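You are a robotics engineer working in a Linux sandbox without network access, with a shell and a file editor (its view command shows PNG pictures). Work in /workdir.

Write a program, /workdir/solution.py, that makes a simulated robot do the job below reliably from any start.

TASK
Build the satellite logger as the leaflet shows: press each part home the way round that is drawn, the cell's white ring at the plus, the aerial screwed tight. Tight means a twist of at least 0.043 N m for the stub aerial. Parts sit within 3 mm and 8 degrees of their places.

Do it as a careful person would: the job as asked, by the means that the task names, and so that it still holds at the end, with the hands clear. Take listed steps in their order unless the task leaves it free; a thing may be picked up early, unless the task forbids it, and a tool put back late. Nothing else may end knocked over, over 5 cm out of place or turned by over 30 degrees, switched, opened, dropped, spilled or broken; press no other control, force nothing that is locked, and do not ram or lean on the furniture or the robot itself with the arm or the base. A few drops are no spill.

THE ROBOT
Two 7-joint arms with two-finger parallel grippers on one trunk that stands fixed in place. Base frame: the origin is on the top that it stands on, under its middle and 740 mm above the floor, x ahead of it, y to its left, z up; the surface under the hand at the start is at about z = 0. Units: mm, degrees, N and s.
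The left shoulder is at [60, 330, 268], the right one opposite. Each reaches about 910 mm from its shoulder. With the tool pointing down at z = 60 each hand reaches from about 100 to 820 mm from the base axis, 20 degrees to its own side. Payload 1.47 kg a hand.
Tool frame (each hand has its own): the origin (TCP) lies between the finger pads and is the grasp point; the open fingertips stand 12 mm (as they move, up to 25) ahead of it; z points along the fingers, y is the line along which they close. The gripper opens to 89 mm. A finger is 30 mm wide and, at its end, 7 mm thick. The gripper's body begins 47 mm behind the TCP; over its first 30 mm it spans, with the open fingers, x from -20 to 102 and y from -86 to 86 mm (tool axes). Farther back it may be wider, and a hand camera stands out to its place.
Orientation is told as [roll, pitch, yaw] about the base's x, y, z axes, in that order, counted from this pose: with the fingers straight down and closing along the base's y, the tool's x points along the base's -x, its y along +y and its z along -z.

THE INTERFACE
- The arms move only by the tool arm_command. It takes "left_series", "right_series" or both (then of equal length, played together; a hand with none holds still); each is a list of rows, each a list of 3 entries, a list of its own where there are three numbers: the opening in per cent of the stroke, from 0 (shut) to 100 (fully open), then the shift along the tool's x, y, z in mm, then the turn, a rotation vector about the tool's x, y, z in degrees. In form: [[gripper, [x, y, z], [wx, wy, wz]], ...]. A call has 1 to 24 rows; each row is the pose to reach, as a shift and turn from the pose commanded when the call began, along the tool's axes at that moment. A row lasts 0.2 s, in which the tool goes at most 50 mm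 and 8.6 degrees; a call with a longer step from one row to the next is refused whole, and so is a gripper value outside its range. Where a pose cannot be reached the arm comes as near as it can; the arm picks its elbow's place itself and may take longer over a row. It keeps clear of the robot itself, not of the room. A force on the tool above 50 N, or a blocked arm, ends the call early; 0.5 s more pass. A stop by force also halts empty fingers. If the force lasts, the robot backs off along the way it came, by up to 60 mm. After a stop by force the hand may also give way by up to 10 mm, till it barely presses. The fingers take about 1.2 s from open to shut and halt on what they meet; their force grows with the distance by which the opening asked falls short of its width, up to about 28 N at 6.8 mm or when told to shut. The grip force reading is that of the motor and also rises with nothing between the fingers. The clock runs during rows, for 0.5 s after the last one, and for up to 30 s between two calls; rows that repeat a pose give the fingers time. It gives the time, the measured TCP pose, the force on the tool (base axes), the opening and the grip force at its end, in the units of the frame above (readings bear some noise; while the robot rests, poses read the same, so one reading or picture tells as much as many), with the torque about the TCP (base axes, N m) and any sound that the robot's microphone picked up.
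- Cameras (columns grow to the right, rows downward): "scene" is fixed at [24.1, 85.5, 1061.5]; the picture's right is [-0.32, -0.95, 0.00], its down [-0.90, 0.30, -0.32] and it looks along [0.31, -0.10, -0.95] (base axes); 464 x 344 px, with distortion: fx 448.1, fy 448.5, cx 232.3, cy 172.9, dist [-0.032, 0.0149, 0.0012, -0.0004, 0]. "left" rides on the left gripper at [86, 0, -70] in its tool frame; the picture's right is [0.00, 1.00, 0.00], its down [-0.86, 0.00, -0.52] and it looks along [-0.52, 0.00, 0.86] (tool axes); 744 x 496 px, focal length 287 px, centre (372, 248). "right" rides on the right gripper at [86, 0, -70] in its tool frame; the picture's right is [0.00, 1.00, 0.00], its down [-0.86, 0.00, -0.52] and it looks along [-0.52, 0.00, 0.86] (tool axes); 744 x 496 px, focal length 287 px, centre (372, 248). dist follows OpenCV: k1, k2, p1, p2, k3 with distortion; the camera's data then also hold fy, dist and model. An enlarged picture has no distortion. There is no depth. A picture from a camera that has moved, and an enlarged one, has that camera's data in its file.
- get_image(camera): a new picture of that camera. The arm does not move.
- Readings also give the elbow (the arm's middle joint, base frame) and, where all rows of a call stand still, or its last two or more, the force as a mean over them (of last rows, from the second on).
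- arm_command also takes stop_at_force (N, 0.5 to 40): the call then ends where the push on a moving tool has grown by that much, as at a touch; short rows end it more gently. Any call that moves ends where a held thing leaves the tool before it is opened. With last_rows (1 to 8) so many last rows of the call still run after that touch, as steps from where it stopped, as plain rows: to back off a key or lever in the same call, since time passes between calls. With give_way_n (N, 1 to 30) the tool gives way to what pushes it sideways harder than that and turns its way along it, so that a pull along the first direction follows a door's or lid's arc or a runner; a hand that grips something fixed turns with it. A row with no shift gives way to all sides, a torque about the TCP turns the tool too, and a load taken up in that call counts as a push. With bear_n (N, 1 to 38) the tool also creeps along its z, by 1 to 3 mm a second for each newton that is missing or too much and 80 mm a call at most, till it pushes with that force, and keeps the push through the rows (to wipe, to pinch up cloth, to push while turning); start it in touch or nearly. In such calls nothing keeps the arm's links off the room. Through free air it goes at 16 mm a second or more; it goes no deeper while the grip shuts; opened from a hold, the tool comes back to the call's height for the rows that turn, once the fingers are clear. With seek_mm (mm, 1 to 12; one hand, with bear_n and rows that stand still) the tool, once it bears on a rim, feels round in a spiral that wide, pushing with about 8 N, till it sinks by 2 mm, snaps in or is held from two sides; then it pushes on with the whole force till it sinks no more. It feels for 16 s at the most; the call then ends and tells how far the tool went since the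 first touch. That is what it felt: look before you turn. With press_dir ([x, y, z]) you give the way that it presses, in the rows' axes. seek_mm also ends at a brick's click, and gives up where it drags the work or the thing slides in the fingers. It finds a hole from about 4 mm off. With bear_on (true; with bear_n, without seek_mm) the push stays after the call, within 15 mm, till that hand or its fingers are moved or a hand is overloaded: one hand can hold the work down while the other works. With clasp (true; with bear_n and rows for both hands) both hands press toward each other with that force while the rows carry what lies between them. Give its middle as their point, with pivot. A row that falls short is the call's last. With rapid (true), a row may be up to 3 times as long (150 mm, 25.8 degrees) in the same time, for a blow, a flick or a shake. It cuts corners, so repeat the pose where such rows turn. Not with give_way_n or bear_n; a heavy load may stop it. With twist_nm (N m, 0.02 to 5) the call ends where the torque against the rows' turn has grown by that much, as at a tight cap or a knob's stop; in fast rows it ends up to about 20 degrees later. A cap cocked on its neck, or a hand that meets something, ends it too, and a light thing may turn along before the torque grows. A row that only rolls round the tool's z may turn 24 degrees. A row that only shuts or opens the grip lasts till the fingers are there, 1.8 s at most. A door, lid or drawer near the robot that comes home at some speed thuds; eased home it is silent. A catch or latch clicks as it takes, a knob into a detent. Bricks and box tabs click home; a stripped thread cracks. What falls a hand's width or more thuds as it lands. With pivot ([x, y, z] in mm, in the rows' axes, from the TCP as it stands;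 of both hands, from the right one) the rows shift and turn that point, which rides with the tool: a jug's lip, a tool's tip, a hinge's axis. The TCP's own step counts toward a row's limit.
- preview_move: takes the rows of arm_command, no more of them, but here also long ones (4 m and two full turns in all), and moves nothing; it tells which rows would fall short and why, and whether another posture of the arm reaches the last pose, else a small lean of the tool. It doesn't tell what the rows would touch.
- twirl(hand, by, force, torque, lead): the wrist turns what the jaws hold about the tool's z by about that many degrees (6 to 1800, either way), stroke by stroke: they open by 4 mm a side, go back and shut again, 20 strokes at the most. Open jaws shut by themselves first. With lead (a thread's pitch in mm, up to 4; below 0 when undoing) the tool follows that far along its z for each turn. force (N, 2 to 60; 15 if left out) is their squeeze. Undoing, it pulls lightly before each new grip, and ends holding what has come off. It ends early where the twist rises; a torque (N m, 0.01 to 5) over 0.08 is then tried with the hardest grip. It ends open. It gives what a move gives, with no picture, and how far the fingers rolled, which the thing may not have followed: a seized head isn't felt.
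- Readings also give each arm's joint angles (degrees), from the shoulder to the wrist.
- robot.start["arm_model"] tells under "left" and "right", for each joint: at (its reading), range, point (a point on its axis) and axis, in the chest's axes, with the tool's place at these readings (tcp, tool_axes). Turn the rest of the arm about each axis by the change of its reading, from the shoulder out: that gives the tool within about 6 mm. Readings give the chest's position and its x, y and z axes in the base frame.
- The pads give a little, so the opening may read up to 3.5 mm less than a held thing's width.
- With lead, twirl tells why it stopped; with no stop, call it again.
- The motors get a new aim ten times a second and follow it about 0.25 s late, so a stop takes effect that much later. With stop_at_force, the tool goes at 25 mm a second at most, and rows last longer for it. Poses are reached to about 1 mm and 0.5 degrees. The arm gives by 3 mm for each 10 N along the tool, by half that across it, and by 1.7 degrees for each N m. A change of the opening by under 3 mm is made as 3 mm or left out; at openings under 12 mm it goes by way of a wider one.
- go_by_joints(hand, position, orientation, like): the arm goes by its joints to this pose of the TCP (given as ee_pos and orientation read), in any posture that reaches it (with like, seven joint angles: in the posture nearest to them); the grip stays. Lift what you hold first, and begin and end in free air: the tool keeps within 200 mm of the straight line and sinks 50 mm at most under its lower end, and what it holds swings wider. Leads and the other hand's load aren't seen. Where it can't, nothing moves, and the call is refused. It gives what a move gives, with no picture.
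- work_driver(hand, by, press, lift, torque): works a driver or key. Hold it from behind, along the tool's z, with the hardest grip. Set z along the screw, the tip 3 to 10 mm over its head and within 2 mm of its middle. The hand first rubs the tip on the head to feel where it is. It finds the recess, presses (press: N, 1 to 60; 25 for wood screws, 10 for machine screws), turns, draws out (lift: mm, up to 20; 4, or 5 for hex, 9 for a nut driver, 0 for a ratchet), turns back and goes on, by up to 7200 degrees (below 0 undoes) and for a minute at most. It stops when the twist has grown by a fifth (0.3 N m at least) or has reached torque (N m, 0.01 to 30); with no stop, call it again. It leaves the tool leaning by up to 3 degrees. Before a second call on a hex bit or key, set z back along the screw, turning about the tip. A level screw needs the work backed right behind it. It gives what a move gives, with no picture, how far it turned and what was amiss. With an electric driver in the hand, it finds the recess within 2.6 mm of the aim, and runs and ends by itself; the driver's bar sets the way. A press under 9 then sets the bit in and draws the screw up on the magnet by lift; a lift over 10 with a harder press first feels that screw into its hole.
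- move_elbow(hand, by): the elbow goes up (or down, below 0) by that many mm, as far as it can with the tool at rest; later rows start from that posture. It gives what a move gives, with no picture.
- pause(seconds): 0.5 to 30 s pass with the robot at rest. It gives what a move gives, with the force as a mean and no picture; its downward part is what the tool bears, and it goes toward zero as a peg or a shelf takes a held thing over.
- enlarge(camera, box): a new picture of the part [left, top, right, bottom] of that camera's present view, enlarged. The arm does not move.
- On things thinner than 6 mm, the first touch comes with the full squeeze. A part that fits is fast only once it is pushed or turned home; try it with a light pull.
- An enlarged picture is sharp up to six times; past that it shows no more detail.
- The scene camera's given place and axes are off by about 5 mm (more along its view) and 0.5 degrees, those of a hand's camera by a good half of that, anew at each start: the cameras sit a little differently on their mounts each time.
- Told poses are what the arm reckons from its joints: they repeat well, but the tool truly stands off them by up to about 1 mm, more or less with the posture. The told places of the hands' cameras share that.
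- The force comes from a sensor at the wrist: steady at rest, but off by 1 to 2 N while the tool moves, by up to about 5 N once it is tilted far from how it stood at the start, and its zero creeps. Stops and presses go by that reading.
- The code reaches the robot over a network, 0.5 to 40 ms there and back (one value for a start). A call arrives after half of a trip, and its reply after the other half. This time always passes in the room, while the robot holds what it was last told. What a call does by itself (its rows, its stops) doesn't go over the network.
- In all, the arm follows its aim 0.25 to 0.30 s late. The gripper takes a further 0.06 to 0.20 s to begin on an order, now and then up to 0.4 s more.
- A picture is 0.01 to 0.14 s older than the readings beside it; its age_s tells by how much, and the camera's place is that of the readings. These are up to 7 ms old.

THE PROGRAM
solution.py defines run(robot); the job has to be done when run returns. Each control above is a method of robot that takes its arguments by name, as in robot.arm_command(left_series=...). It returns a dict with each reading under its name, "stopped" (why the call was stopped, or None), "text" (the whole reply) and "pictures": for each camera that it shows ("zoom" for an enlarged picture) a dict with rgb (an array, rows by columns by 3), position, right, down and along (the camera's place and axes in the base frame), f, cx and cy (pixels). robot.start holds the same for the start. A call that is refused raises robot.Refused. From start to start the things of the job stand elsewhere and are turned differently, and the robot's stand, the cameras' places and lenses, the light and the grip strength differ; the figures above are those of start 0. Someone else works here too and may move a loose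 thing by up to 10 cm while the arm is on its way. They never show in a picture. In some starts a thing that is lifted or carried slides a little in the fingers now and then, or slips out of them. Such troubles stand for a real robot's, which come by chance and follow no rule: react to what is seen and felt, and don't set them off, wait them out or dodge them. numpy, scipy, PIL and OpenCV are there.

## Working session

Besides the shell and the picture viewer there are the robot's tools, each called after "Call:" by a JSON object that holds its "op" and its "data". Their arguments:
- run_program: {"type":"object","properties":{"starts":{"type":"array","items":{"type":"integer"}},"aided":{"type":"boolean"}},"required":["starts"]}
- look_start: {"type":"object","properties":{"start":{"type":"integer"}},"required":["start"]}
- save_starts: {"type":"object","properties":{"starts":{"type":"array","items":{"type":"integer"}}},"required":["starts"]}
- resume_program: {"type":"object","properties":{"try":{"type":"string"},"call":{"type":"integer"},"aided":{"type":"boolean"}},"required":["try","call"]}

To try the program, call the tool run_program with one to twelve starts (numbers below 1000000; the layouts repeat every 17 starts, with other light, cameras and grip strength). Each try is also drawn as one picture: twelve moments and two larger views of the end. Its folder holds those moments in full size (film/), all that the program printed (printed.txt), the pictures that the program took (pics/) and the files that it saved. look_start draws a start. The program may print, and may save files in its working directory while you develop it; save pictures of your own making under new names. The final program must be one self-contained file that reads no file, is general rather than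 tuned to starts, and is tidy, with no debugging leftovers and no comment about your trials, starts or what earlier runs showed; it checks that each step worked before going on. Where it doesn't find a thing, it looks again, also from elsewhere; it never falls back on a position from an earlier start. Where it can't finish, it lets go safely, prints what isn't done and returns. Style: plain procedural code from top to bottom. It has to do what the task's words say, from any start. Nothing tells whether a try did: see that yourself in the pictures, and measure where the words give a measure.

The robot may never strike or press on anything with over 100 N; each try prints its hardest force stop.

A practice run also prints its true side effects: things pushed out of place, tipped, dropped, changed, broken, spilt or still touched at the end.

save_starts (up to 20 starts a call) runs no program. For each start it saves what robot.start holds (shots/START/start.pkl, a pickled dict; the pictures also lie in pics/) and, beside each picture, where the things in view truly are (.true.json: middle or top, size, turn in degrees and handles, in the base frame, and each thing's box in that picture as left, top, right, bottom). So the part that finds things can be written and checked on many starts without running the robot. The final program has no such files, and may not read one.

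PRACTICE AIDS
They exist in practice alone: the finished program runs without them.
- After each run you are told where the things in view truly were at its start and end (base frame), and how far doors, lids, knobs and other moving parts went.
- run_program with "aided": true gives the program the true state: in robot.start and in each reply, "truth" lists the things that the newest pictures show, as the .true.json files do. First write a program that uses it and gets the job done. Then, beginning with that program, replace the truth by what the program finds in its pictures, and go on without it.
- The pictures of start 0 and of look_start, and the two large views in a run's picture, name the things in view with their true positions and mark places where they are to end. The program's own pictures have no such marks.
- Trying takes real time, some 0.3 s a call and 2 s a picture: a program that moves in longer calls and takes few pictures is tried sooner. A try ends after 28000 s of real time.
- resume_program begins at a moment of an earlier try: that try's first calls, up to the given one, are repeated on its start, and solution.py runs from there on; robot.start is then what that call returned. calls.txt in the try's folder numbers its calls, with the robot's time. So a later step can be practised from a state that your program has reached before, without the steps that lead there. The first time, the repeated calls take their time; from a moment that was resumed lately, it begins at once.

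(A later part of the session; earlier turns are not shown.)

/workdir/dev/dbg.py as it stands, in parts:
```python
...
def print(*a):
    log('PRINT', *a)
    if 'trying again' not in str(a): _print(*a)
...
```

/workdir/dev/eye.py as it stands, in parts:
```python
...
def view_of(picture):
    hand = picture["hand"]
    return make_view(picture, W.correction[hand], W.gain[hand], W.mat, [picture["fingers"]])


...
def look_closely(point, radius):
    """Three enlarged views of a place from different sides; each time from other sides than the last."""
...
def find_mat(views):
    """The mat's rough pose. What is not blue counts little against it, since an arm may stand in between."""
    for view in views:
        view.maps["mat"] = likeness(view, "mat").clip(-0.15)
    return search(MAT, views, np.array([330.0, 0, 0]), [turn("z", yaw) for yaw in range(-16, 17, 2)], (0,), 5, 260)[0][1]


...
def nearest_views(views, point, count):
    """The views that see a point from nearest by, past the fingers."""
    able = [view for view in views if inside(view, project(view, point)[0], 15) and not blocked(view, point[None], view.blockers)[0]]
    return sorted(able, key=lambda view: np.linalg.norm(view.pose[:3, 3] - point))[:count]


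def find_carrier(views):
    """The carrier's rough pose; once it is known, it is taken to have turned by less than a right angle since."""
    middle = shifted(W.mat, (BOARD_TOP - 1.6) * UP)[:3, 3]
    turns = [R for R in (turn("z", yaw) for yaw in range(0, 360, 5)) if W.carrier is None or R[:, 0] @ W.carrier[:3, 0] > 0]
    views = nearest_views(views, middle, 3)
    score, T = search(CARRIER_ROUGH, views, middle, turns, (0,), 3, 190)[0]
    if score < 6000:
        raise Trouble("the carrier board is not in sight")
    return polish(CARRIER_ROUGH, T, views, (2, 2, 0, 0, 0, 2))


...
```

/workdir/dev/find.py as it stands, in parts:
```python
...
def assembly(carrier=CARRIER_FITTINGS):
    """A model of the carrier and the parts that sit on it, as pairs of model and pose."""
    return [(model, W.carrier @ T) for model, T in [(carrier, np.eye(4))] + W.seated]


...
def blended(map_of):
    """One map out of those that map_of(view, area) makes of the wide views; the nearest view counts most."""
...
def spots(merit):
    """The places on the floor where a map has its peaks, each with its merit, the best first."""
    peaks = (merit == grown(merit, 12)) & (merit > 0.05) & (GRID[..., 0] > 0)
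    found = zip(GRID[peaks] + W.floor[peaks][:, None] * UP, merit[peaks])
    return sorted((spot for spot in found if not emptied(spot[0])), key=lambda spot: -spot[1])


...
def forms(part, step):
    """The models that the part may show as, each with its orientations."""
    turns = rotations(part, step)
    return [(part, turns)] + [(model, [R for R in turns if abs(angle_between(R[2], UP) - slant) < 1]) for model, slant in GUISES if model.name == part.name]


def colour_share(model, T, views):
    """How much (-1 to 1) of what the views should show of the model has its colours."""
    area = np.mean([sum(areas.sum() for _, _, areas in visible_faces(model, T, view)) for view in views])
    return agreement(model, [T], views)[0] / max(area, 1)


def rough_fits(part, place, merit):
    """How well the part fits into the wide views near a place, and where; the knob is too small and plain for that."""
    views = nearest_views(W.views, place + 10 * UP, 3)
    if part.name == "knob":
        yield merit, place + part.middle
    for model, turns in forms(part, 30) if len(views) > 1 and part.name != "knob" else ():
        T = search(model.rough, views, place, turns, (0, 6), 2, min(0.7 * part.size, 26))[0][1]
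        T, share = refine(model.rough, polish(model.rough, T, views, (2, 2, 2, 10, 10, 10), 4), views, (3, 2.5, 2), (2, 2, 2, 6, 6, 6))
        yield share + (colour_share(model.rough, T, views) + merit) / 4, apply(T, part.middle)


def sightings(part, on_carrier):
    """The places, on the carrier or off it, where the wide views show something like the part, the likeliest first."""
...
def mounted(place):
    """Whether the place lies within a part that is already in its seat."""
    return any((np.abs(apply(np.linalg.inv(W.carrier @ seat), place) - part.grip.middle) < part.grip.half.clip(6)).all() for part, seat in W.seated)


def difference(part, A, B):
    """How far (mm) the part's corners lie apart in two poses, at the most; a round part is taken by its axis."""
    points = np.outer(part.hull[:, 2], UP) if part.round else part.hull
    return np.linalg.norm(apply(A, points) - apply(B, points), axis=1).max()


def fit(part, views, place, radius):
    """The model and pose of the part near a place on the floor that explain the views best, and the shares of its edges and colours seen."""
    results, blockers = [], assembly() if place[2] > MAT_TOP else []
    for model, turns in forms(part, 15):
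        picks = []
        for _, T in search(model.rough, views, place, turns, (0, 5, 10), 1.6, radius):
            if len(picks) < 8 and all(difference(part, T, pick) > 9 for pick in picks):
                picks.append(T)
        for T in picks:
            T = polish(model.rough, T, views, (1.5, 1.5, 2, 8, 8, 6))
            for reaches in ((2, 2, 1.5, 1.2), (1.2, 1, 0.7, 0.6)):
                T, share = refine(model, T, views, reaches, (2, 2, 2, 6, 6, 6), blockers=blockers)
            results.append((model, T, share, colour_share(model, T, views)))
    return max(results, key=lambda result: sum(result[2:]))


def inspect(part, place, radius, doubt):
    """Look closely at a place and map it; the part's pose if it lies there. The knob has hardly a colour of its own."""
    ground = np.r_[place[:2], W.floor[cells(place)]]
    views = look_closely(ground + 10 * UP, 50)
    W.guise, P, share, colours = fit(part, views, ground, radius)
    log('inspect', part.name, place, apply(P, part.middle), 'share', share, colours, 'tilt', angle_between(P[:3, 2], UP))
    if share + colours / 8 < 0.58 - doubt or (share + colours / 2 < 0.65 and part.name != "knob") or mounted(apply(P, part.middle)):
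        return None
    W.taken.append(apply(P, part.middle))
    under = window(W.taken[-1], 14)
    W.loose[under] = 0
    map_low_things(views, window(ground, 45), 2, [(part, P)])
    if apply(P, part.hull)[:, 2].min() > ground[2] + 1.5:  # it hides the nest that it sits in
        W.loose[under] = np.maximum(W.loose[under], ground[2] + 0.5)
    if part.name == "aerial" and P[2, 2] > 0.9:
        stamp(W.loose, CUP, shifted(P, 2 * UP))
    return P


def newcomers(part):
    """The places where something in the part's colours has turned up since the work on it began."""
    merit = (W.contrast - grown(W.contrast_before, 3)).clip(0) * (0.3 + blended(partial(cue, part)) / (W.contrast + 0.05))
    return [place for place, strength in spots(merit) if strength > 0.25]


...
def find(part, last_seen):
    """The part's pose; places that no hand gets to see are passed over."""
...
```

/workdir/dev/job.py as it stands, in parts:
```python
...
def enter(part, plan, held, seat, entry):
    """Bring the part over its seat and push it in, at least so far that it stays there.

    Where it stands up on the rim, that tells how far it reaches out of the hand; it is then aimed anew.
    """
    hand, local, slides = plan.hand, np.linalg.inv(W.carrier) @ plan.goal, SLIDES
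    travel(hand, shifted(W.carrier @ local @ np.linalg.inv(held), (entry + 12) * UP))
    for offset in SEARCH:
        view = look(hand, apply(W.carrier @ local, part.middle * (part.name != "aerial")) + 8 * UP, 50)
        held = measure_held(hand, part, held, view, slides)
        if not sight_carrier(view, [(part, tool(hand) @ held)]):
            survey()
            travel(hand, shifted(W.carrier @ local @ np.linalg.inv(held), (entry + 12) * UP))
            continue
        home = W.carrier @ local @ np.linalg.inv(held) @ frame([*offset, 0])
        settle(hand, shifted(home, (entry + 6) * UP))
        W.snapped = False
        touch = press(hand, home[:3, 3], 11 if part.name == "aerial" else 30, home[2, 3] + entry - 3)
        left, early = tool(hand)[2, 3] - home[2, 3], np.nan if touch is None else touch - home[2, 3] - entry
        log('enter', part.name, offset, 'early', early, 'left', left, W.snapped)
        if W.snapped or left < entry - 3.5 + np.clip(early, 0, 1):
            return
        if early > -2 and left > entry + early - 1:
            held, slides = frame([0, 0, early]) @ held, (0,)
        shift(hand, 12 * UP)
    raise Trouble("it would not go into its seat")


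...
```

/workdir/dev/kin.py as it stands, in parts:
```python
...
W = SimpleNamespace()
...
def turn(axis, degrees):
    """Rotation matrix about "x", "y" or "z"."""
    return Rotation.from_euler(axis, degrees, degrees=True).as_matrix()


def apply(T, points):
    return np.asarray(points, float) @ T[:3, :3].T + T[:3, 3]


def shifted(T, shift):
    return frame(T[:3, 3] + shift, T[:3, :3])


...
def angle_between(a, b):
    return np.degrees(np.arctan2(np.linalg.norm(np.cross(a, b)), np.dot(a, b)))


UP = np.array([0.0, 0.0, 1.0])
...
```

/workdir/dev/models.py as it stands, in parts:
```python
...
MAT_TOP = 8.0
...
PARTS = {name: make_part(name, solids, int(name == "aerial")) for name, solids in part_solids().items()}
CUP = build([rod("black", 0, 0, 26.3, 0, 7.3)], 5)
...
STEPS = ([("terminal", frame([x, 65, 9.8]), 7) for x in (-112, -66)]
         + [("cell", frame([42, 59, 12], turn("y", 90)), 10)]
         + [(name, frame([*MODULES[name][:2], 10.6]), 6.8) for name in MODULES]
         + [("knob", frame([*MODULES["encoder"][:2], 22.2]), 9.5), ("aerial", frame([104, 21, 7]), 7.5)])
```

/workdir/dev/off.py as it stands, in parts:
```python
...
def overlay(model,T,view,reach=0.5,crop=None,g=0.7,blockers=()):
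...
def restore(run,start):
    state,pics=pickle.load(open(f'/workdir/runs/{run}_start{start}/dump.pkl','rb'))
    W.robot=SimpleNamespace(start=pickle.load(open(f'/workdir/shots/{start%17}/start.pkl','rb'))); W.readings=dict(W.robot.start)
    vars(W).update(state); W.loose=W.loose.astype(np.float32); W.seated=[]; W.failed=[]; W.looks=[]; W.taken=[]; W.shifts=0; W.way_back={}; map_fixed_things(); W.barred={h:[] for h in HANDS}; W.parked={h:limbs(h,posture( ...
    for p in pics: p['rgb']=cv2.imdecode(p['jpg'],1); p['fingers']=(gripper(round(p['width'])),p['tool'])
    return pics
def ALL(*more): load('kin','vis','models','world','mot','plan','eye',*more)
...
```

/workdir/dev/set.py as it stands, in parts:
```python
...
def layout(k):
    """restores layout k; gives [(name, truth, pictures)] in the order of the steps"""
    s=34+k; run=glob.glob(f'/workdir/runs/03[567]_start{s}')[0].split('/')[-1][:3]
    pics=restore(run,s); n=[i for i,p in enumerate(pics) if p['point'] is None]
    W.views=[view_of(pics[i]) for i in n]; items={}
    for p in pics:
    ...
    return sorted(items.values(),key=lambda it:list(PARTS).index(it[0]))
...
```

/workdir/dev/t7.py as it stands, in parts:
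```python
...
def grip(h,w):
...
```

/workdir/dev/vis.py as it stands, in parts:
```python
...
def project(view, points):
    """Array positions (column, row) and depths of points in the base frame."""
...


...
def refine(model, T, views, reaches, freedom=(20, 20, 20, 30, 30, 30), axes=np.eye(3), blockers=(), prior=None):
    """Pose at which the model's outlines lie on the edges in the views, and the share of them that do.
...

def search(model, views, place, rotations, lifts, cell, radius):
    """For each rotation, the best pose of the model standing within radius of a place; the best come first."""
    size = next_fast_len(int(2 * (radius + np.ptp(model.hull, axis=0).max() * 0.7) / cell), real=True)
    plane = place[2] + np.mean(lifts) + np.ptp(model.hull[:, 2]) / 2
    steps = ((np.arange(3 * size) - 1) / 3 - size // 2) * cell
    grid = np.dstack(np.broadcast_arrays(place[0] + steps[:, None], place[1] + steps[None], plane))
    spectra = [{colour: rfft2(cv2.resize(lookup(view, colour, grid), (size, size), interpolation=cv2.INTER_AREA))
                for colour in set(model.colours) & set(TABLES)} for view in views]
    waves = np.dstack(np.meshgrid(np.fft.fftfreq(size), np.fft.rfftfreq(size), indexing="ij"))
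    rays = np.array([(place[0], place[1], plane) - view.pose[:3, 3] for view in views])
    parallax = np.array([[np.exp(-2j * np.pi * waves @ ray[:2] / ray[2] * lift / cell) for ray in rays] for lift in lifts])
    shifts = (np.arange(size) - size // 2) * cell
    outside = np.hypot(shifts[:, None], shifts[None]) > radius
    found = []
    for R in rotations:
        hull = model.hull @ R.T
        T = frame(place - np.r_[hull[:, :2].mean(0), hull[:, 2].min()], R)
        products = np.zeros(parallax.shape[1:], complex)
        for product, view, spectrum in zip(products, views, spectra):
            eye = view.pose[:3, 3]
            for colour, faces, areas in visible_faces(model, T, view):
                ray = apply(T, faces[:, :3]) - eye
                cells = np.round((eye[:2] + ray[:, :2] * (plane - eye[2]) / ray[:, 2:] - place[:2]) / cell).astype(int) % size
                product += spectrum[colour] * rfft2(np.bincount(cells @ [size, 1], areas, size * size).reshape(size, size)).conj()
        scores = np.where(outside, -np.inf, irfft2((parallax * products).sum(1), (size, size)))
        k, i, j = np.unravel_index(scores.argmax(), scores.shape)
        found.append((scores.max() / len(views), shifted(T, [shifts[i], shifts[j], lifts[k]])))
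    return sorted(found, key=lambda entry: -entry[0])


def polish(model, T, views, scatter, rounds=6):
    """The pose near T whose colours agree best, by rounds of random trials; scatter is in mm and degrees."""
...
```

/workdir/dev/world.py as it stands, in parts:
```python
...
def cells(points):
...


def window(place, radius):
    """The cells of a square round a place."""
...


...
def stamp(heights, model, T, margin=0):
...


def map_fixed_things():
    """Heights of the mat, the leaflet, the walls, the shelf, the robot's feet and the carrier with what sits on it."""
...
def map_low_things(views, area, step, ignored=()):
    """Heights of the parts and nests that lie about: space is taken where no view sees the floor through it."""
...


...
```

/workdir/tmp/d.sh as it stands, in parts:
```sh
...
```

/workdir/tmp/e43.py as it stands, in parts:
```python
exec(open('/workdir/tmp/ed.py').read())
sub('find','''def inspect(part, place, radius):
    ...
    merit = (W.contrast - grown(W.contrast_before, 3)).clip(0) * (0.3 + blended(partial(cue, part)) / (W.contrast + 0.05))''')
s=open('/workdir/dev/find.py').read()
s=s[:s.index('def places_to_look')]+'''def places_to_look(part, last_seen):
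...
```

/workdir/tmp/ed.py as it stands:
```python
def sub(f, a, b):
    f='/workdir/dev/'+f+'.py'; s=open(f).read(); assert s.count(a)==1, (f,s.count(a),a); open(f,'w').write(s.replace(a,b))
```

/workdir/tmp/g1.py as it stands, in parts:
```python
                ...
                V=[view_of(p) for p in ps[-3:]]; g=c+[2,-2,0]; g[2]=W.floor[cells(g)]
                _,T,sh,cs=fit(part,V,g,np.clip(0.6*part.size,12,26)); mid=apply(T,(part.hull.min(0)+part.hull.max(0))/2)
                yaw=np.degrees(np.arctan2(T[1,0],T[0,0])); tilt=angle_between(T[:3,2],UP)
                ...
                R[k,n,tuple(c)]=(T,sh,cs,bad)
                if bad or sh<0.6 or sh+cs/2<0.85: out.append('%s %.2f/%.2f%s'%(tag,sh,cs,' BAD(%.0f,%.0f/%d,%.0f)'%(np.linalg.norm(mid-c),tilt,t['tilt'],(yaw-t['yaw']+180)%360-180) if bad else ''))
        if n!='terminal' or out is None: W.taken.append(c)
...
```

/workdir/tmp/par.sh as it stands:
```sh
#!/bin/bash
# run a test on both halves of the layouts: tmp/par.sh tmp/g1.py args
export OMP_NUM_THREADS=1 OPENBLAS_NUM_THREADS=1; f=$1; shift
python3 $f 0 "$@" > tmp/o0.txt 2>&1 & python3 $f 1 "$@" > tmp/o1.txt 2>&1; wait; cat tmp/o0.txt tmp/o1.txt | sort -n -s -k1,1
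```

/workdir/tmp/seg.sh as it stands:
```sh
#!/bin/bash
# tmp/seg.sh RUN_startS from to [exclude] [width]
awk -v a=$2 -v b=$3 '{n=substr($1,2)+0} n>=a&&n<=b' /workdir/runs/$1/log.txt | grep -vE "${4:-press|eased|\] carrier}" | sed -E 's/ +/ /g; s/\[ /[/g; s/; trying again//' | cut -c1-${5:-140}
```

View /workdir/tmp/v.png

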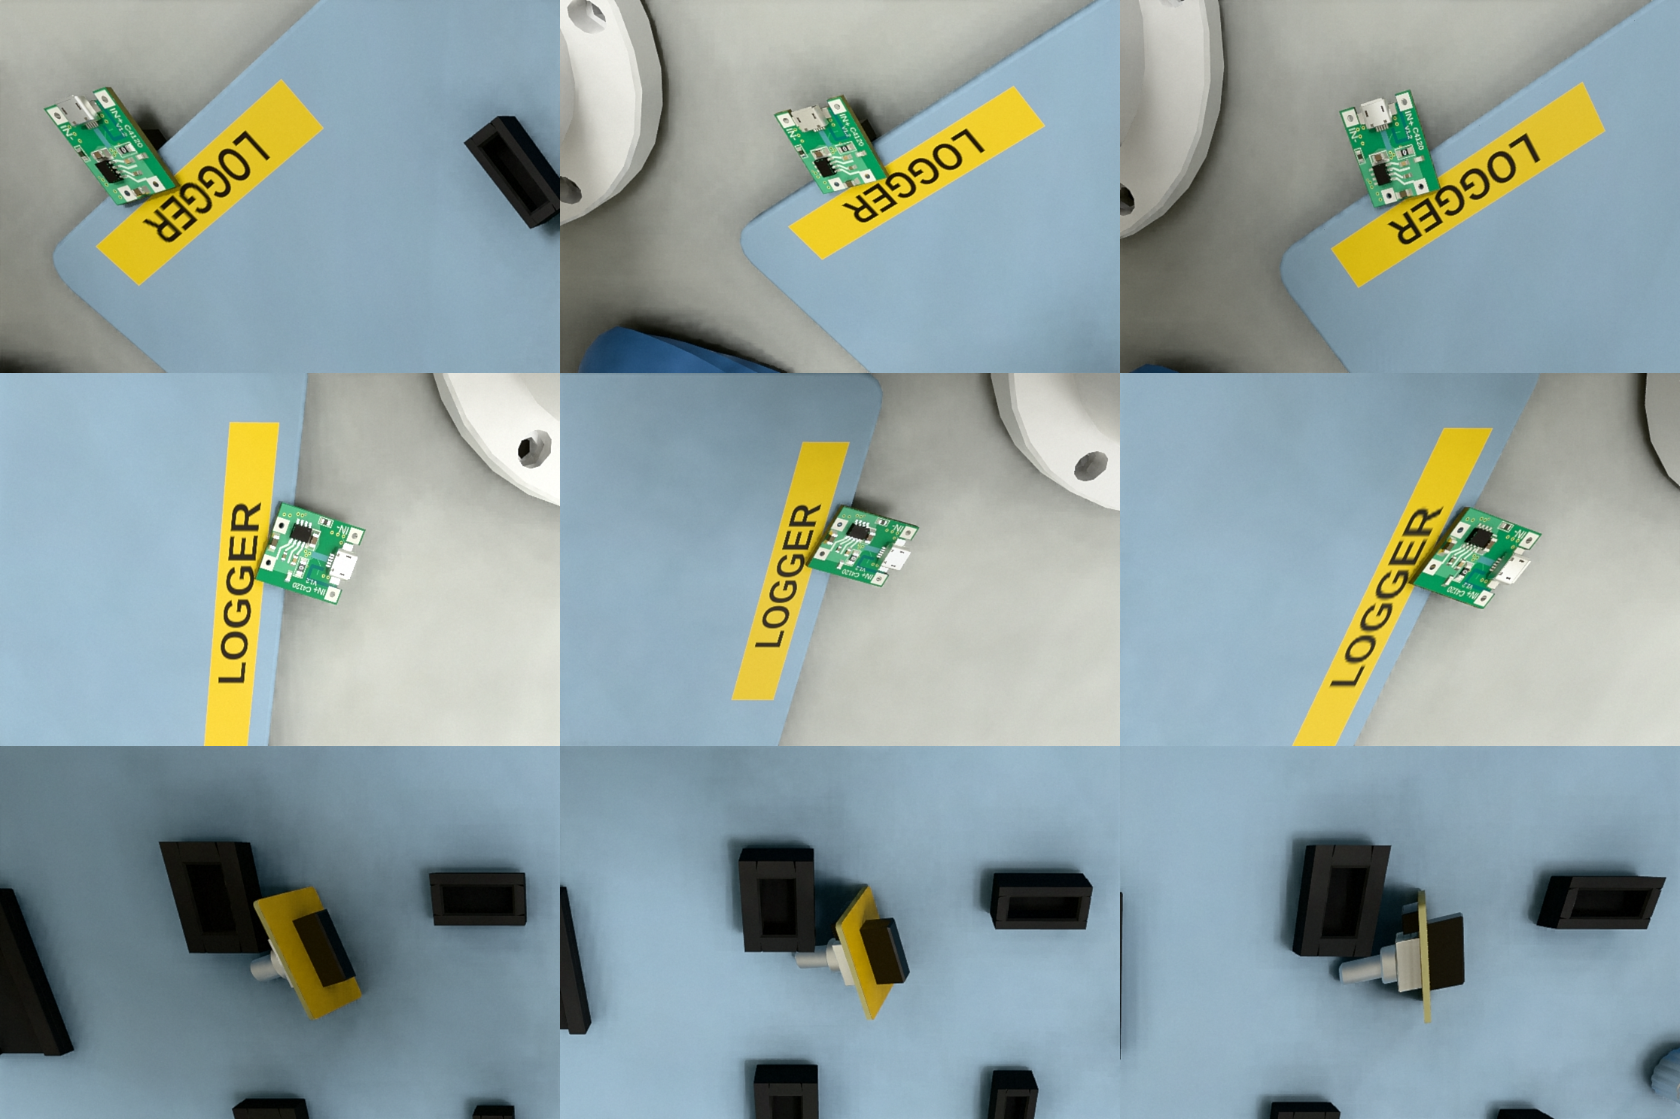

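```bash
cd /workdir; tmp/seg.sh 043_start92 370 400 "press|eased|\] carrier" 330; echo; tmp/seg.sh 043_start92 500 630 "press|eased|\] carrier" 300 | grep -vE "\] (at|shut|pre) " ; echo; tmp/seg.sh 043_start92 1205 1235 "press|eased|\] carrier" 330
```

```text
[373 598] inspect receiver [373.29 41.74 18.2 ] [373.24 41.68 19.4 ] share 0.61 0.89 tilt 1.23
[373 598] plan receiver left seat 0.54 lean 1.23 to tilt 0.0 [333.43 -137.21 42.1 ]
[377 609] pre [-0. 0.5 -0.1 -0.4 1. 0. ] 0.46
[382 614] at [-0. 0.2 -0.2 0.2 -0.2 0.2] p [372.9 41.5 37.9] f [-0.1 -0.4 0.3] tq [0.09, -0.02, 0.01] w 43.2
[383 615] shut p [373. 41.5 38. ] f [-0.1 -0.2 0.7] tq [0.09, -0.04, 0.01] w 34.0 34.0
[386 620] ! go_by_joints stopped (left hand): the held thing left the tool; the commanded pose is now the measured one 
[386 620] PRINT receiver: the arm did not get through
[386 620] trouble p [363.8 -47.3 133.1] f [-0.1 -0.3 0.1] tq [0.07, -0.02, 0.01] w 0.0
[397 636] inspect receiver [363.8 -47.3 133.1] [345.37 -76.55 47.48] share 0.24 -0.08 tilt 98.26

[503 814] down [2.1 -0.2 0.1 -0.2 0. -0.3] p [367.1 36.1 36.6] f [-0.8 -2.7 2.9] tq [0.19, -0.01, 0.08] w 5.2
[516 835] inspect receiver [384.25 8.15 27.11] [390.54 -8.14 13.9 ] share 0.82 0.88 tilt 178.74
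[516 835] plan receiver right turn 20.32 lean 68.96 to tilt 68.21 [378.22 10.29 28.28]
[528 860] ! arm_command stopped in row 3 (right hand): the held thing left the tool; the commanded pose is now the measured one 
[528 860] PRINT receiver: it did not come up
[528 860] trouble p [381.6 9.1 65.9] f [0. -2.6 0. ] tq [0.15, -0.02, 0.19] w 0.0
[541 878] inspect receiver [381.6 9.1 65.9] [391.62 -0.25 13.61] share 0.86 0.91 tilt 179.2
[541 878] plan receiver right turn 20.41 lean 69.55 to tilt 68.21 [380.22 10.29 28.28]
[549 896] ! arm_command stopped in row 3 (right hand): the held thing left the tool; the commanded pose is now the measured one 
[549 896] PRINT receiver: it did not come up
[549 896] trouble p [384.3 16.7 64.5] f [-0.1 -2.8 0.1] tq [0.16, -0.02, 0.21] w 0.0
[562 914] inspect receiver [384.3 16.7 64.5] [391.59 4.72 13.86] share 0.87 0.91 tilt 179.28
[562 914] plan receiver right turn 21.14 lean 65.17 to tilt 68.21 [438.9 -139.01 34.53]
[586 952] down [2.9 0.4 -1. -0.2 -0.2 0.1] p [438.6 -168.8 38. ] f [0.7 0.9 -0.1] tq [-0.09, 0.08, 0.09] w 5.2
[599 971] inspect receiver [437.59 -136.87 32.31] [439.54 -119.76 14.05] share 0.83 0.92 tilt 179.03
[599 971] plan receiver right shift 22.8 lean 0.56 to tilt 179.03 [437.54 -135.75 16.23]
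[612 994] ! arm_command stopped in row 2 (right hand): the held thing left the tool; the commanded pose is now the measured one 
[612 994] PRINT receiver: the arm did not get through
[612 994] trouble p [438.3 -118.7 129.5] f [0.2 -0.2 -0.2] tq [0.03, 0.03, 0.01] w 0.0
[626 1016] inspect receiver [438.3 -118.7 129.5] [441.68 -119.15 13.91] share 0.85 0.92 tilt 178.87
[626 1016] plan receiver left turn 21.02 lean 64.41 to tilt 68.21 [401.29 56.78 34.53]

[1209 1955] pre [-0.5 -0.6 0. 0.2 -0.2 -0. ] 0.78
[1215 1961] at [0.5 -0.4 0.2 0.2 -0.1 -0.1] p [285.5 -545.2 38.3] f [0. 0.2 -0.2] tq [-0.03, -0.01, 0.02] w 32.8
[1216 1962] shut p [285.6 -545.3 38.4] f [-0.3 0.2 -0.1] tq [-0.05, -0.04, 0.02] w 24.5 24.3
[1222 1972] ! go_by_joints stopped (right hand): the held thing left the tool; the commanded pose is now the measured one 
[1222 1972] PRINT charger: the arm did not get through
[1222 1972] trouble p [446.6 -114.9 132.7] f [-1. 1.6 -0.5] tq [-0.16, -0.11, 0.02] w 0.0
[1234 1990] inspect charger [446.6 -114.9 132.7] [458.68 -131.73 14.99] share 0.77 0.49 tilt 39.63
[1234 1990] plan charger right turn 5.55 lean 14.63 to tilt 0.0 [438.32 -121.41 16.3 ]
```

```bash
cd /workdir; tmp/seg.sh 043_start96 875 905 "press|eased|\] carrier" 200; echo; tmp/seg.sh 043_start91 745 830 "\] carrier" 130 | grep -v "  press" | head -60; tmp/d.sh 043_start91 0 800 | cut -c1-900
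```

```text
[876 1371] ! go_by_joints None head pan, tilt: [-4.0, 63.5]
[877 1374] ! arm_command None head pan, tilt: [-4.0, 63.5]
[878 1374] inspect aerial [323.01 -382.91 34.84] [322.99 -382.87 35.63] share 0.84 0.86 tilt 0.06
[878 1374] plan aerial right seat 0.67 lean 0.06 to tilt 0.0 [416.44 -64.11 38.5 ]
[879 1378] ! arm_command None head pan, tilt: [-4.0, 63.5]
[880 1380] ! go_by_joints None head pan, tilt: [-4.0, 63.5]
[881 1382] ! go_by_joints None head pan, tilt: [-4.0, 63.5]
[882 1386] ! arm_command None head pan, tilt: [-4.0, 63.5]
[883 1386] pre [-0.1 0.3 -0.3 -0.1 1.3 0. ] 0.87
[884 1388] ! arm_command None head pan, tilt: [-4.0, 63.5]
[885 1389] ! arm_command None head pan, tilt: [-4.0, 63.5]
[885 1389] at [0.3 0.1 -0. -0. 0. 0.3] p [323.9 -382.6 43.8] f [-0.4 0.6 0.2] tq [-0.08, -0.04, 0.01] w 20.8
[886 1390] ! arm_command None head pan, tilt: [-4.0, 63.5]
[886 1390] shut p [323.8 -382.6 43.7] f [-0.5 0.6 0.2] tq [-0.08, -0.05, 0.01] w 12.4 12.2
[887 1391] ! arm_command None head pan, tilt: [-4.0, 63.5]
[888 1392] ! arm_command None head pan, tilt: [-4.0, 63.5]
[889 1395] ! go_by_joints None head pan, tilt: [-4.0, 63.5]
[890 1397] ! arm_command stopped in row 1 (right hand): the force on the tool changed by as much as was asked; the commanded pose now l 
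[890 1397] PRINT aerial: the hand met something
[890 1397] trouble p [417.2 -64.1 100.2] f [-0.8 0.2 0.9] tq [-0.08, -0.09, 0.0] w 10.8
[891 1399] ! arm_command None head pan, tilt: [-4.0, 63.5]
[892 1400] ! go_by_joints None head pan, tilt: [-4.0, 63.5]
[893 1403] ! arm_command None head pan, tilt: [-4.0, 63.5]
[894 1405] ! arm_command stopped in row 8 (right hand): the force on the tool changed by as much as was asked; the commanded pose now l 
[895 1406] ! arm_command None head pan, tilt: [-4.0, 63.5]
[896 1407] ! arm_command None head pan, tilt: [-4.0, 63.5]
[897 1408] ! arm_command None head pan, tilt: [-4.0, 63.5]
[898 1411] ! go_by_joints None head pan, tilt: [-4.0, 63.5]
[899 1414] ! arm_command None head pan, tilt: [-4.0, 63.5]
[900 1416] ! arm_command None head pan, tilt: [-4.0, 63.5]
[902 1417] ! go_by_joints None head pan, tilt: [-4.0, 63.5]
[903 1420] ! arm_command None head pan, tilt: [-4.0, 63.5]
[905 1421] ! go_by_joints None head pan, tilt: [-4.0, 63.5]

[750 1372] down [1. 0.3 -1.2 -0.1 0. 0.1] p [384. 208.6 39.3] f [-0.2 0.2 1.5] tq [0.02, 0.08, 0.03] w 34.1
[763 1389] inspect receiver [384.12 208.9 17.89] [384.6 207.38 18.09] share 0.71 0.83 tilt 1.7
[763 1389] plan receiver left seat 0.65 lean 1.7 to tilt 0.0 [331.78 62.03 42.1 ]
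[768 1401] pre [0.2 0.2 0.2 0.5 -0.3 0.1] 0.54
[771 1404] at [0. 0.2 0.3 -0.1 0.1 0.1] p [384.3 206.9 37.5] f [-0.2 0.1 -1. ] tq [-0.02, -0.03, 0.03] w 37.6
[772 1406] shut p [384.2 206.9 37.8] f [0. -0.2 -0.8] tq [0.04, 0.0, 0.03] w 27.9 28.0
[777 1413] held [-2.6 1.4 3. 0. -0. -0. ] mid [-2.63 1.36 3. ] 0.56 plain 0.44
[783 1421] press [-0.3 -0.1 9.4] [0.6 -0.2 -0.7]
[784 1421] press [0.1 -0.2 6.4] [0.4 -0.2 -0.6]
[785 1422] press [0.3 -0.5 3.8] [0.2 0.5 1. ]
[786 1423] press [0.3 -0.4 3.7] [-0.1 1.9 6.4]
[787 1424] press [0.3 -0.4 3.7] [-2.6 1.9 10.9]
[788 1424] press [0.3 -0.3 3.7] [-3.4 3.6 17. ]
[789 1425] press [0.3 -0.2 3.7] [-4. 2.7 20.2]
[790 1426] press [0.5 0. 3.1] [-3.1 3.6 23.1]
[791 1427] press [0.4 0. 3.1] [-3.5 4.4 28.3]
[792 1428] eased [0.6 -0.1 3.1] [0.5 -1. 3.6]
[792 1428] enter receiver (0, 0) early -2.85 left 3.14 False
[795 1430] gap [-0.3 -0.1 0.4 0.4 -0.5 0.1] 0.28
[795 1430] PRINT receiver: it does not sit home
[795 1430] trouble p [335.2 63.3 90.2] f [-0.1 -0.2 -0.9] tq [0.03, -0.01, 0.02] w 33.7
[808 1450] inspect receiver [333.81 60.7 44.27] [348.44 61.63 42.07] share 0.63 0.82 tilt 29.85
[808 1450] plan receiver left seat 2.54 lean 29.85 to tilt 0.0 [332.85 60.5 42.1 ]
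[812 1462] pre [0. 0.4 -0.1 0.7 0.1 0.4] 0.57
[818 1468] at [-0. 0.1 0.4 0.2 -0.4 -0.3] p [355.9 63.4 63. ] f [-0.2 -0.3 -1.4] tq [0.01, 0.07, -0.01] w 37.2
[819 1469] shut p [355.9 63.5 63.2] f [-0.1 -0.1 -0.7] tq [-0.01, 0.08, 0.0] w 27.9 28.0
[824 1475] held [1.2 1.2 0. 0. -0. 0. ] mid [1.15 1.16 0. ] 0.43 plain 0.43
[830 1482] press [-0. 0.1 10.9] [0. -0.2 -0.1]
56 SURVEY | 65 see [156 -221 6] 0.82 0.93 tilt 91 | 65 plan terminal right shift 15.67 lean 30 to tilt 91 [422 -131 15] | 99 see [422 -134 14] 0.84 0.97 tilt 90 | 99 plan terminal right turn 8.57 lean 50 to tilt 0 [436 -117 16] | 137 see [437 -117 19] 0.9 0.91 tilt 0 | 137 plan terminal right seat 0.85 lean 0 to tilt 0 [373 144 42] | 187 DONE terminal
198 see [450 54 14] 0.83 0.94 tilt 90 | 198 plan terminal left shift 14.38 lean 0 to tilt 90 [440 73 15] | 239 see [434 77 14] 0.83 0.91 tilt 91 | 239 plan terminal left turn 10.36 lean 46 to tilt 0 [436 181 20] | 244 terminal: it no longer lies where it was | 258 see [464 26 18] 0.0 0.0 tilt 80 | 286 SURVEY | 295 see [453 159 15] 0.84 0.95 tilt 90 | 295 plan terminal right turn 13.08 lean 30 to tilt 0 [435 185 21] | 337 see [434 185 19] 0.9 0.9 tilt 0 | 337 plan terminal left seat 0.82 lean 0 to tilt 0 [374 98 41] | 377 DONE terminal
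387 see [413 -233 17] 0.81 0.82 tilt 89 | 387 plan cell right shift 4.42 lean 0 to tilt 0 [424 -137 17] | 425 see [426 -134 16] 0.82 0.88 tilt 89 | 425 plan cell right seat 1.13 lean 0 to tilt 0 [370 -11 44] | 454 DONE cell
466 see [257 393 11] 0.3 -0.22 tilt 77 | 475 see [260 -144 15] 0.23 0.19 tilt 88 | 485 see [167 160 10] 0.6 0.09 tilt 0 | 494 see [335 205 11] 0.3 -0.07 tilt 88 | 524 SURVEY | 537 see [61 569 29] 0.04 -0.38 tilt 70 | 551 see [167 160 10] 0.58 0.11 tilt 1 | 560 see [251 397 21] 0.35 -0.37 tilt 97 | 572 see [272 50 31] 0.29 0.16 tilt 95 | 581 see [264 111 42] 0.27 -0.08 tilt 106 | 610 SURVEY | 619 see [259 -144 12] 0.18 0.29 tilt 110 | 631 see [267 392 17] 0.37 -0.21 tilt 112 | 640 see [392 311 23] 0.25 -0.31 tilt 95 | 649 see [261 -5 40] 0.33 0.27 tilt 90 | 658 see [267 52 43] 0.37 0.13 tilt 92 | 667 see [382 117 53] 0.15 0.03 tilt 103 | 695 SURVEY | 707 see [255 390 12] 0.29 -0.21 tilt 105 | 716 see [281 -154 15] 0.28 -0.07 tilt 115 | 726 see [167 160 9] 0.59 0.17 tilt 3 | 726 plan receiver left shift 5.68 lean 15 to tilt 3 [383 208 17] | 763 see [385 207 18] 0.71 0.83 tilt 1 | 763 plan 
```

```bash
cd /workdir; cat > tmp/e44.py <<'E'
exec(open('/workdir/tmp/ed.py').read())
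s=open('/workdir/dev/find.py').read()
a,b=s.index('def fit('),s.index('def newcomers')
s=s[:a]+'''def fit(part, views, place, radius):
    """The model and pose of the part near a place that explain the views best, and the evidence of its edges and colours for them."""
    floor = W.floor[window(place, radius)]
    ground, lifts = np.r_[place[:2], floor.min()], np.arange(0, np.ptp(floor) + 13, 5)
    results, blockers = [], assembly() if floor.max() > MAT_TOP else []
    for model, turns in forms(part, 15):
        picks = []
        for _, T in search(model.rough, views, ground, turns, lifts, 1.6, radius):
            if len(picks) < 8 and all(difference(part, T, pick) > 9 for pick in picks):
                picks.append(T)
        for T in picks:
            T = polish(model.rough, T, views, (1.5, 1.5, 2, 8, 8, 6))
            for reaches in ((2, 2, 1.5, 1.2), (1.2, 1, 0.7, 0.6)):
                T, share = refine(model, T, views, reaches, (2, 2, 2, 6, 6, 6), blockers=blockers)
            results.append((model, T, share, colour_share(model, T, views)))
    model, T, share, colours = max(results, key=lambda result: sum(result[2:]))
    return model, T, share + colours / 8


def mistaken(part, middle, evidence, views):
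    """Whether another of the parts that are still loose explains clearly better what the views show at a place."""
    for name in {name for name, _, _ in STEPS[len(W.seated):]} - {part.name}:
        rival, P, rivals_evidence = fit(PARTS[name], views, middle, 14)
        log('  rival', name, rivals_evidence, apply(P, rival.middle) - middle)
        if rivals_evidence > evidence + 0.08 and np.linalg.norm(apply(P, rival.middle) - middle) < 16:
            return True
    return False


def inspect(part, place, radius, doubt):
    """Look closely at a place and map it; the part's pose if it lies there."""
    views = look_closely(np.r_[place[:2], W.floor[cells(place)] + 10], 50)
    W.guise, P, evidence = fit(part, views, place, radius)
    middle = apply(P, part.middle)
    log('inspect', part.name, place, middle, 'evidence', evidence, 'tilt', angle_between(P[:3, 2], UP))
    if evidence < 0.58 - doubt or mounted(middle) or (evidence < 0.7 and mistaken(part, middle, evidence, views)):
        return None
    W.taken.append(middle)
    under, floor = window(middle, 14), W.floor[cells(middle)]
    W.loose[under] = 0
    map_low_things(views, window(place, 45), 2, [(part, P)])
    if apply(P, part.hull)[:, 2].min() > floor + 1.5:  # it hides the nest that it sits in
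        W.loose[under] = np.maximum(W.loose[under], floor + 0.5)
    if part.name == "aerial" and P[2, 2] > 0.9:
        stamp(W.loose, CUP, shifted(P, 2 * UP))
    return P


'''+s[b:]
open('/workdir/dev/find.py','w').write(s)
E
python3 tmp/e44.py
cat > tmp/r1.py <<'E'
# re-fits all the inspections of some runs with the present code
exec(open('dev/off.py').read()); ALL('find')
import re
def log(*a): pass
half=int(sys.argv[1]); k=0
for spec in sys.argv[2:]:
    run,start,lo,hi=spec.split(':'); pics=restore(run,int(start)); done=0
    for l in open(f'runs/{run}_start{start}/log.txt'):
        done+=' DONE ' in l
        m=re.match(r'\[(\d+) \d+\] inspect (\w+) \[([^\]]*)\] \[([^\]]*)\] (?:share|evidence) (\S+) (\S+)',l)
        if not m or not int(lo)<=int(m[1])<=int(hi): continue
        k+=1
        if k%2!=half: continue
        W.seated=[(PARTS[n],s) for n,s,_ in STEPS[:done]] if run>'042' else [(PARTS[n],s) for n,s,_ in [s for s in STEPS if s[0] in ('controller','encoder','knob','aerial')][:done]]
        map_fixed_things()
        V=[view_of(p) for p in pics if p['call']<=int(m[1])][-3:] if 0 else [view_of(p) for p in [p for p in pics if p['call']<=int(m[1])][-3:]]
        part=PARTS[m[2]]; place=np.array(m[3].split(),float); t=time.time()
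        _,P,ev=fit(part,V,place,np.clip(0.6*part.size,12,26) if place[2]<60 else 32); mid=apply(P,part.middle); t=time.time()-t
        R=[]
        if 0.52<ev<0.7 and not mounted(mid):
            for n in {n for n,_,_ in STEPS[len(W.seated):]}-{part.name}:
                r,Q,e=fit(PARTS[n],V,mid,14); R.append((round(e,2),n[:4],round(np.linalg.norm(apply(Q,r.middle)-mid))))
        print(m[1],start,m[2],np.round(mid),'old',m[5],m[6],'new %.2f tilt %d'%(ev,angle_between(P[:3,2],UP)),'%.1fs'%t,sorted(R)[::-1][:2],flush=True)
E
time tmp/par.sh tmp/r1.py 043:93:860:1100 043:93:1255:1300 043:91:460:560 043:91:720:810
```

```text
466 91 receiver [257. 393.  11.] old 0.3 -0.22 new 0.28 tilt 77 3.0s []
475 91 receiver [ 260. -144.   15.] old 0.23 0.19 new 0.26 tilt 88 2.9s []
485 91 receiver [167. 160.  10.] old 0.6 0.09 new 0.62 tilt 0 2.9s [(np.float64(0.49), 'knob', 3), (np.float64(0.29), 'sens', 10)]
494 91 receiver [335. 205.  12.] old 0.3 -0.07 new 0.29 tilt 89 2.7s []
537 91 receiver [ 57. 569.  37.] old 0.04 -0.38 new -0.00 tilt 72 2.6s []
551 91 receiver [167. 159.  10.] old 0.58 0.11 new 0.59 tilt 1 2.8s [(np.float64(0.47), 'knob', 5), (np.float64(0.45), 'sens', 13)]
560 91 receiver [250. 397.  22.] old 0.35 -0.37 new 0.33 tilt 92 2.9s []
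726 91 receiver [167. 160.   9.] old 0.59 0.17 new 0.62 tilt 3 2.7s [(np.float64(0.47), 'knob', 4), (np.float64(0.32), 'aeri', 15)]
763 91 receiver [385. 207.  18.] old 0.71 0.83 new 0.82 tilt 1 2.8s []
808 91 receiver [348.  62.  42.] old 0.63 0.82 new 0.74 tilt 29 3.2s []
873 93 charger [ 143. -257.    8.] old 0.29 0.26 new 0.72 tilt 0 2.3s []
882 93 charger [204. -92.  13.] old 0.32 0.52 new 0.37 tilt 83 2.2s []
891 93 charger [ 247. -150.   19.] old 0.41 0.44 new 0.47 tilt 109 2.2s []
900 93 charger [270. -93.  16.] old 0.32 0.51 new 0.38 tilt 112 2.2s []
938 93 charger [299. 165.  44.] old 0.52 0.72 new 0.57 tilt 8 3.1s []
953 93 charger [ 143. -257.    7.] old 0.35 0.4 new 0.81 tilt 0 2.2s []
962 93 charger [ 247. -150.   18.] old 0.54 0.6 new 0.62 tilt 110 2.2s [(np.float64(0.93), 'enco', 5), (np.float64(0.21), 'knob', 16)]
980 93 charger [ 247. -150.   19.] old 0.57 0.79 new 0.67 tilt 112 2.3s [(np.float64(0.87), 'enco', 5), (np.float64(0.21), 'aeri', 21)]
998 93 charger [ 247. -150.   18.] old 0.4 0.54 new 0.55 tilt 107 2.3s [(np.float64(0.87), 'enco', 5), (np.float64(0.26), 'knob', 9)]
1041 93 charger [ 177. -501.    9.] old 0.04 -0.36 new -0.03 tilt 84 2.3s []
1061 93 charger [ 76. 631.  25.] old 0.01 0.09 new 0.02 tilt 26 2.2s []
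1074 93 charger [ 155. -259.    7.] old 0.34 0.23 new 0.39 tilt 7 2.4s []
1083 93 charger [ 154. -259.    7.] old 0.41 0.23 new 0.41 tilt 10 2.3s []
1092 93 charger [217.  51.  39.] old 0.37 0.3 new 0.41 tilt 87 3.1s []
1100 93 charger [327. 193.  40.] old 0.5 0.23 new 0.54 tilt 55 2.9s [(np.float64(0.29), 'knob', 7), (np.float64(0.21), 'aeri', 23)]
1261 93 charger [ 155. -259.    7.] old 0.34 0.21 new 0.41 tilt 5 2.4s []
1270 93 charger [ 248. -153.   20.] old 0.52 0.57 new 0.59 tilt 117 2.1s [(np.float64(0.84), 'enco', 6), (np.float64(0.29), 'aeri', 26)]
1291 93 charger [ 248. -153.   19.] old 0.54 0.66 new 0.62 tilt 112 2.1s [(np.float64(0.81), 'enco', 5), (np.float64(0.23), 'knob', 13)]
real	1m53.659s
user	3m34.750s
sys	0m4.869s
```

```bash
cd /workdir; cat runs/0{38,39,40,43}_start*/log.txt | grep -E "\] (enter|gap|DONE|PRINT)" | python3 -c "
import sys,re
L=[re.sub(' +',' ',l.strip()) for l in sys.stdin]
import collections
rows=[]
for i,l in enumerate(L):
    m=re.search(r'enter (\w+) \(.*\) early (\S+) left (\S+) (\w+)',l)
    if not m or m[4]=='True' or m[1]=='aerial': continue
    nxt=L[i+1]
    if 'enter' in nxt: continue
    out=[x for x in L[i+1:i+5] if 'DONE' in x or 'PRINT' in x][:1]
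    rows.append((m[1][:4],float(m[2]),float(m[3]),'ok' if out and 'DONE' in out[0] else 'BAD'))
print(len(rows))
print(' | '.join('%s %.1f %.1f %s'%r for r in sorted(rows,key=lambda r:-r[2])))
"
```

```text
41
memo 1.6 8.2 BAD | cont 0.8 5.6 BAD | cont -1.0 5.4 BAD | memo 1.1 3.8 ok | memo 0.9 3.7 ok | memo 1.1 3.6 ok | rece 0.7 3.5 ok | memo 1.2 3.5 ok | memo 1.1 3.4 ok | enco 1.0 3.4 ok | rece 0.5 3.4 ok | term -1.4 3.4 ok | term -0.9 3.3 ok | term 0.4 3.2 ok | memo 0.0 3.2 ok | term -1.5 3.2 ok | rece 1.1 3.2 ok | memo 0.9 3.2 ok | rece -2.9 3.1 BAD | enco -0.1 3.1 ok | radi 0.8 3.1 ok | memo -0.2 3.1 ok | memo -0.3 3.1 ok | memo -0.0 3.0 ok | memo -0.2 3.0 ok | memo -0.3 3.0 ok | memo 0.4 3.0 ok | radi 0.6 2.9 ok | memo -0.5 2.9 ok | memo 0.3 2.8 ok | rece 0.3 2.8 ok | memo -0.6 2.7 ok | memo -0.1 2.6 ok | term -5.4 1.4 ok | term -1.4 1.2 ok | term -5.6 1.2 ok | term -1.2 1.0 ok | knob 0.4 -4.1 ok | knob -1.2 -4.5 ok | enco -2.8 -4.6 BAD | knob 0.6 -5.5 ok
```

```bash
cd /workdir; cat > tmp/e45.py <<'E'
exec(open('/workdir/tmp/ed.py').read())
sub('find','''def rough_fits(part, place, merit):''','''def footing(place, radius, lifts):
    """The lowest floor near a place, and the heights over it that lie by these lifts over any floor there."""
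    floors = np.unique(W.floor[window(place, radius)])
    return np.r_[place[:2], floors[0]], np.add.outer(floors - floors[0], lifts).ravel()


def rough_fits(part, place, merit):''')
sub('find','''search(model.rough, views, place, turns, (0, 6), 2, min(0.7 * part.size, 26))[0][1]''','''search(model.rough, views, *footing(place, 14, (0, 6)), turns, 2, min(0.7 * part.size, 26))[0][1]''')
sub('find','''    floor = W.floor[window(place, radius)]
    ground, lifts = np.r_[place[:2], floor.min()], np.arange(0, np.ptp(floor) + 13, 5)
    results, blockers = [], assembly() if floor.max() > MAT_TOP else []
''','''    results, blockers = [], assembly() if W.floor[window(place, radius)].max() > MAT_TOP else []
''')
sub('find','search(model.rough, views, ground, turns, lifts, 1.6, radius)','search(model.rough, views, *footing(place, radius, (0, 5, 10)), turns, 1.6, radius)')
sub('find','''    """Whether the place lies within a part that is already in its seat."""
    return any((np.abs(apply(np.linalg.inv(W.carrier @ seat), place) - part.grip.middle) < part.grip.half.clip(6)).all() for part, seat in W.seated)''',
'''    """Whether the place lies within or right under a part that is already in its seat."""
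    return any((np.abs(apply(np.linalg.inv(W.carrier @ seat), place + lift * UP) - part.grip.middle) < part.grip.half.clip(6)).all()
               for part, seat in W.seated for lift in (0, 7))''')
sub('vis','def search(model, views, place, rotations, lifts, cell, radius):','def search(model, views, place, lifts, rotations, cell, radius):')
sub('eye','''np.array([330.0, 0, 0]), [turn("z", yaw) for yaw in range(-16, 17, 2)], (0,), 5, 260)''','''np.array([330.0, 0, 0]), (0,), [turn("z", yaw) for yaw in range(-16, 17, 2)], 5, 260)''')
sub('eye','views, middle, turns, (0,), 3, 190)','views, middle, (0,), turns, 3, 190)')
sub('job','''        if W.snapped or left < entry - 3.5 + np.clip(early, 0, 1):
            return
''','''        if W.snapped or left < (2 if early < -2 and not part.round else entry - 3.5 + np.clip(early, 0, 1)):
            return
''')
s=open('/workdir/tmp/g1.py').read()
s=s.replace('_,T,sh,cs=fit(','cs=0;_,T,sh=fit(').replace('sh<0.6 or sh+cs/2<0.85','sh<0.68').replace("'%s %.2f/%.2f%s'%(tag,sh,cs,","'%s %.2f%s'%(tag,sh,")
open('/workdir/tmp/g1.py','w').write(s)
E
python3 tmp/e45.py; grep -n "search(" dev/{eye,find,job,plan}.py | cut -c1-170; time tmp/par.sh tmp/g1.py rf
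```

```text
dev/eye.py:80:    return search(MAT, views, np.array([330.0, 0, 0]), (0,), [turn("z", yaw) for yaw in range(-16, 17, 2)], 5, 260)[0][1]
dev/eye.py:106:    score, T = search(CARRIER_ROUGH, views, middle, (0,), turns, 3, 190)[0]
dev/find.py:86:        T = search(model.rough, views, *footing(place, 14, (0, 6)), turns, 2, min(0.7 * part.size, 26))[0][1]
dev/find.py:125:        for _, T in search(model.rough, views, *footing(place, radius, (0, 5, 10)), turns, 1.6, radius):
Still running in the background as job /tmp/bash_jobs.1000/7e8414986457 (pid 13637).
```

```bash
cd /workdir; cat /tmp/bash_jobs.1000/7e8414986457/rc 2>/dev/null; cat tmp/o0.txt tmp/o1.txt | sort -n -s -k1,1
```

```text
0
0 
1 
2 contT rank[(0, 7)], charT 0.65
3 
4 
5 
6 receT rank[(2, 7)], receT 0.67
7 term rank[(2, 3)], contT rank[(0, 9)]
8 term rank[(2, 1)], charT rank[(1, 13)]
9 
10 receT rank[(0, 7)], char rank[(5, 16)]
11 term rank[(2, 1)], termT 0.21 BAD(15,167/90,169)
12 
13 term rank[(3, 1)], contT 0.65
14 termT rank[(2, 3)], receT rank[(0, 8)]
15 receT rank[(1, 10)]
16 knob rank[(0, 10)]
```

```bash
cd /workdir; cat > tmp/v2.py <<'E'
exec(open('dev/set.py').read())
ims=[]
for k,nm,idx in ((11,'terminal',None),(10,'charger',0),(8,'charger',0)):
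    for n,t,ps in layout(k):
        c=np.array(t['centre'])
        if n!=nm or (k==11 and W.floor[cells(c)]>1): continue
        print(k,t,len(ps),[np.round(p['point']) for p in ps[-3:]])
        V=[view_of(p) for p in ps[-3:]]
        if k==11:
            _,T,ev=fit(PARTS[n],V,c+[2,-2,0],12); print(ev,apply(T,PARTS[n].middle))
            ims+=[overlay(PARTS[n],T,v,crop=40) for v in V]
        else:
            part=PARTS[n]
            hints=[h for h in spots(blended(partial(cue,part))) if h[0][2]<=MAT_TOP][:16]
            print([(np.round(h[0]),round(float(h[1]),2),[(round(s,2),np.round(p)) for s,p in rough_fits(part,*h)]) for h in hints if np.linalg.norm((h[0]-c)[:2])<30])
            print([np.round(p) for p in sightings(part,False)[:6]])
            for v in nearest_views(W.views,c,3):
                u,d=project(v,c); r=40*v.f/d; s=200/r
                ims.append(cv2.warpAffine(v.rgb,np.array([[s,0,200-s*u[0]],[0,s,200-s*u[1]]]),(400,400),flags=cv2.INTER_CUBIC))
cv2.imwrite('tmp/v.png',np.vstack([np.hstack(ims[i:i+3]) for i in range(0,9,3)])[...,::-1])
E
python3 tmp/v2.py
```

```text
11 {'name': 'screw terminal', 'centre': [368.0, -474.0, 9.0], 'size': [17.0, 13.0, 20.0], 'yaw': -176.0, 'tilt': 90, 'foot_top_z': [0.0, 17.0]} 3 [array([ 370., -476.,   10.]), array([ 370., -476.,   10.]), array([ 370., -476.,   10.])]
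0.2138762877868991 [ 362.19 -471.73   21.32]
10 {'name': 'charging module', 'centre': [368.0, -243.0, 17.0], 'size': [20.0, 24.0, 13.0], 'yaw': 171.0, 'tilt': 73, 'foot_top_z': [5.0, 28.0]} 3 [array([ 370., -245.,   18.]), array([ 370., -245.,   18.]), array([ 370., -245.,   18.])]
[(array([ 366., -241.,    8.]), 0.32, [(np.float64(0.48), array([ 384., -241.,    3.]))])]
[array([184., 231.,   7.]), array([331., 156.,  19.]), array([301., 216.,  17.]), array([ 268., -431.,   12.]), array([ 380., -302.,   14.]), array([ 215., -342.,   12.])]
8 {'name': 'charging module', 'centre': [143.0, -257.0, 6.0], 'size': [20.0, 24.0, 13.0], 'yaw': -105.0, 'tilt': 0, 'foot_top_z': [0.0, 13.0]} 3 [array([ 145., -259.,   10.]), array([ 145., -259.,   10.]), array([ 145., -259.,   10.])]
[(array([ 137., -255.,    0.]), 0.65, [(np.float64(0.61), array([ 150., -255.,    7.]))]), (array([ 164., -257.,    8.]), 0.63, [(np.float64(0.79), array([ 156., -257.,   13.]))])]
[array([236., 387.,  21.]), array([ 75., 168.,   8.]), array([301., 444.,  16.]), array([ 156., -257.,   13.]), array([282., 255.,  19.]), array([ 256., -153.,   16.])]
```

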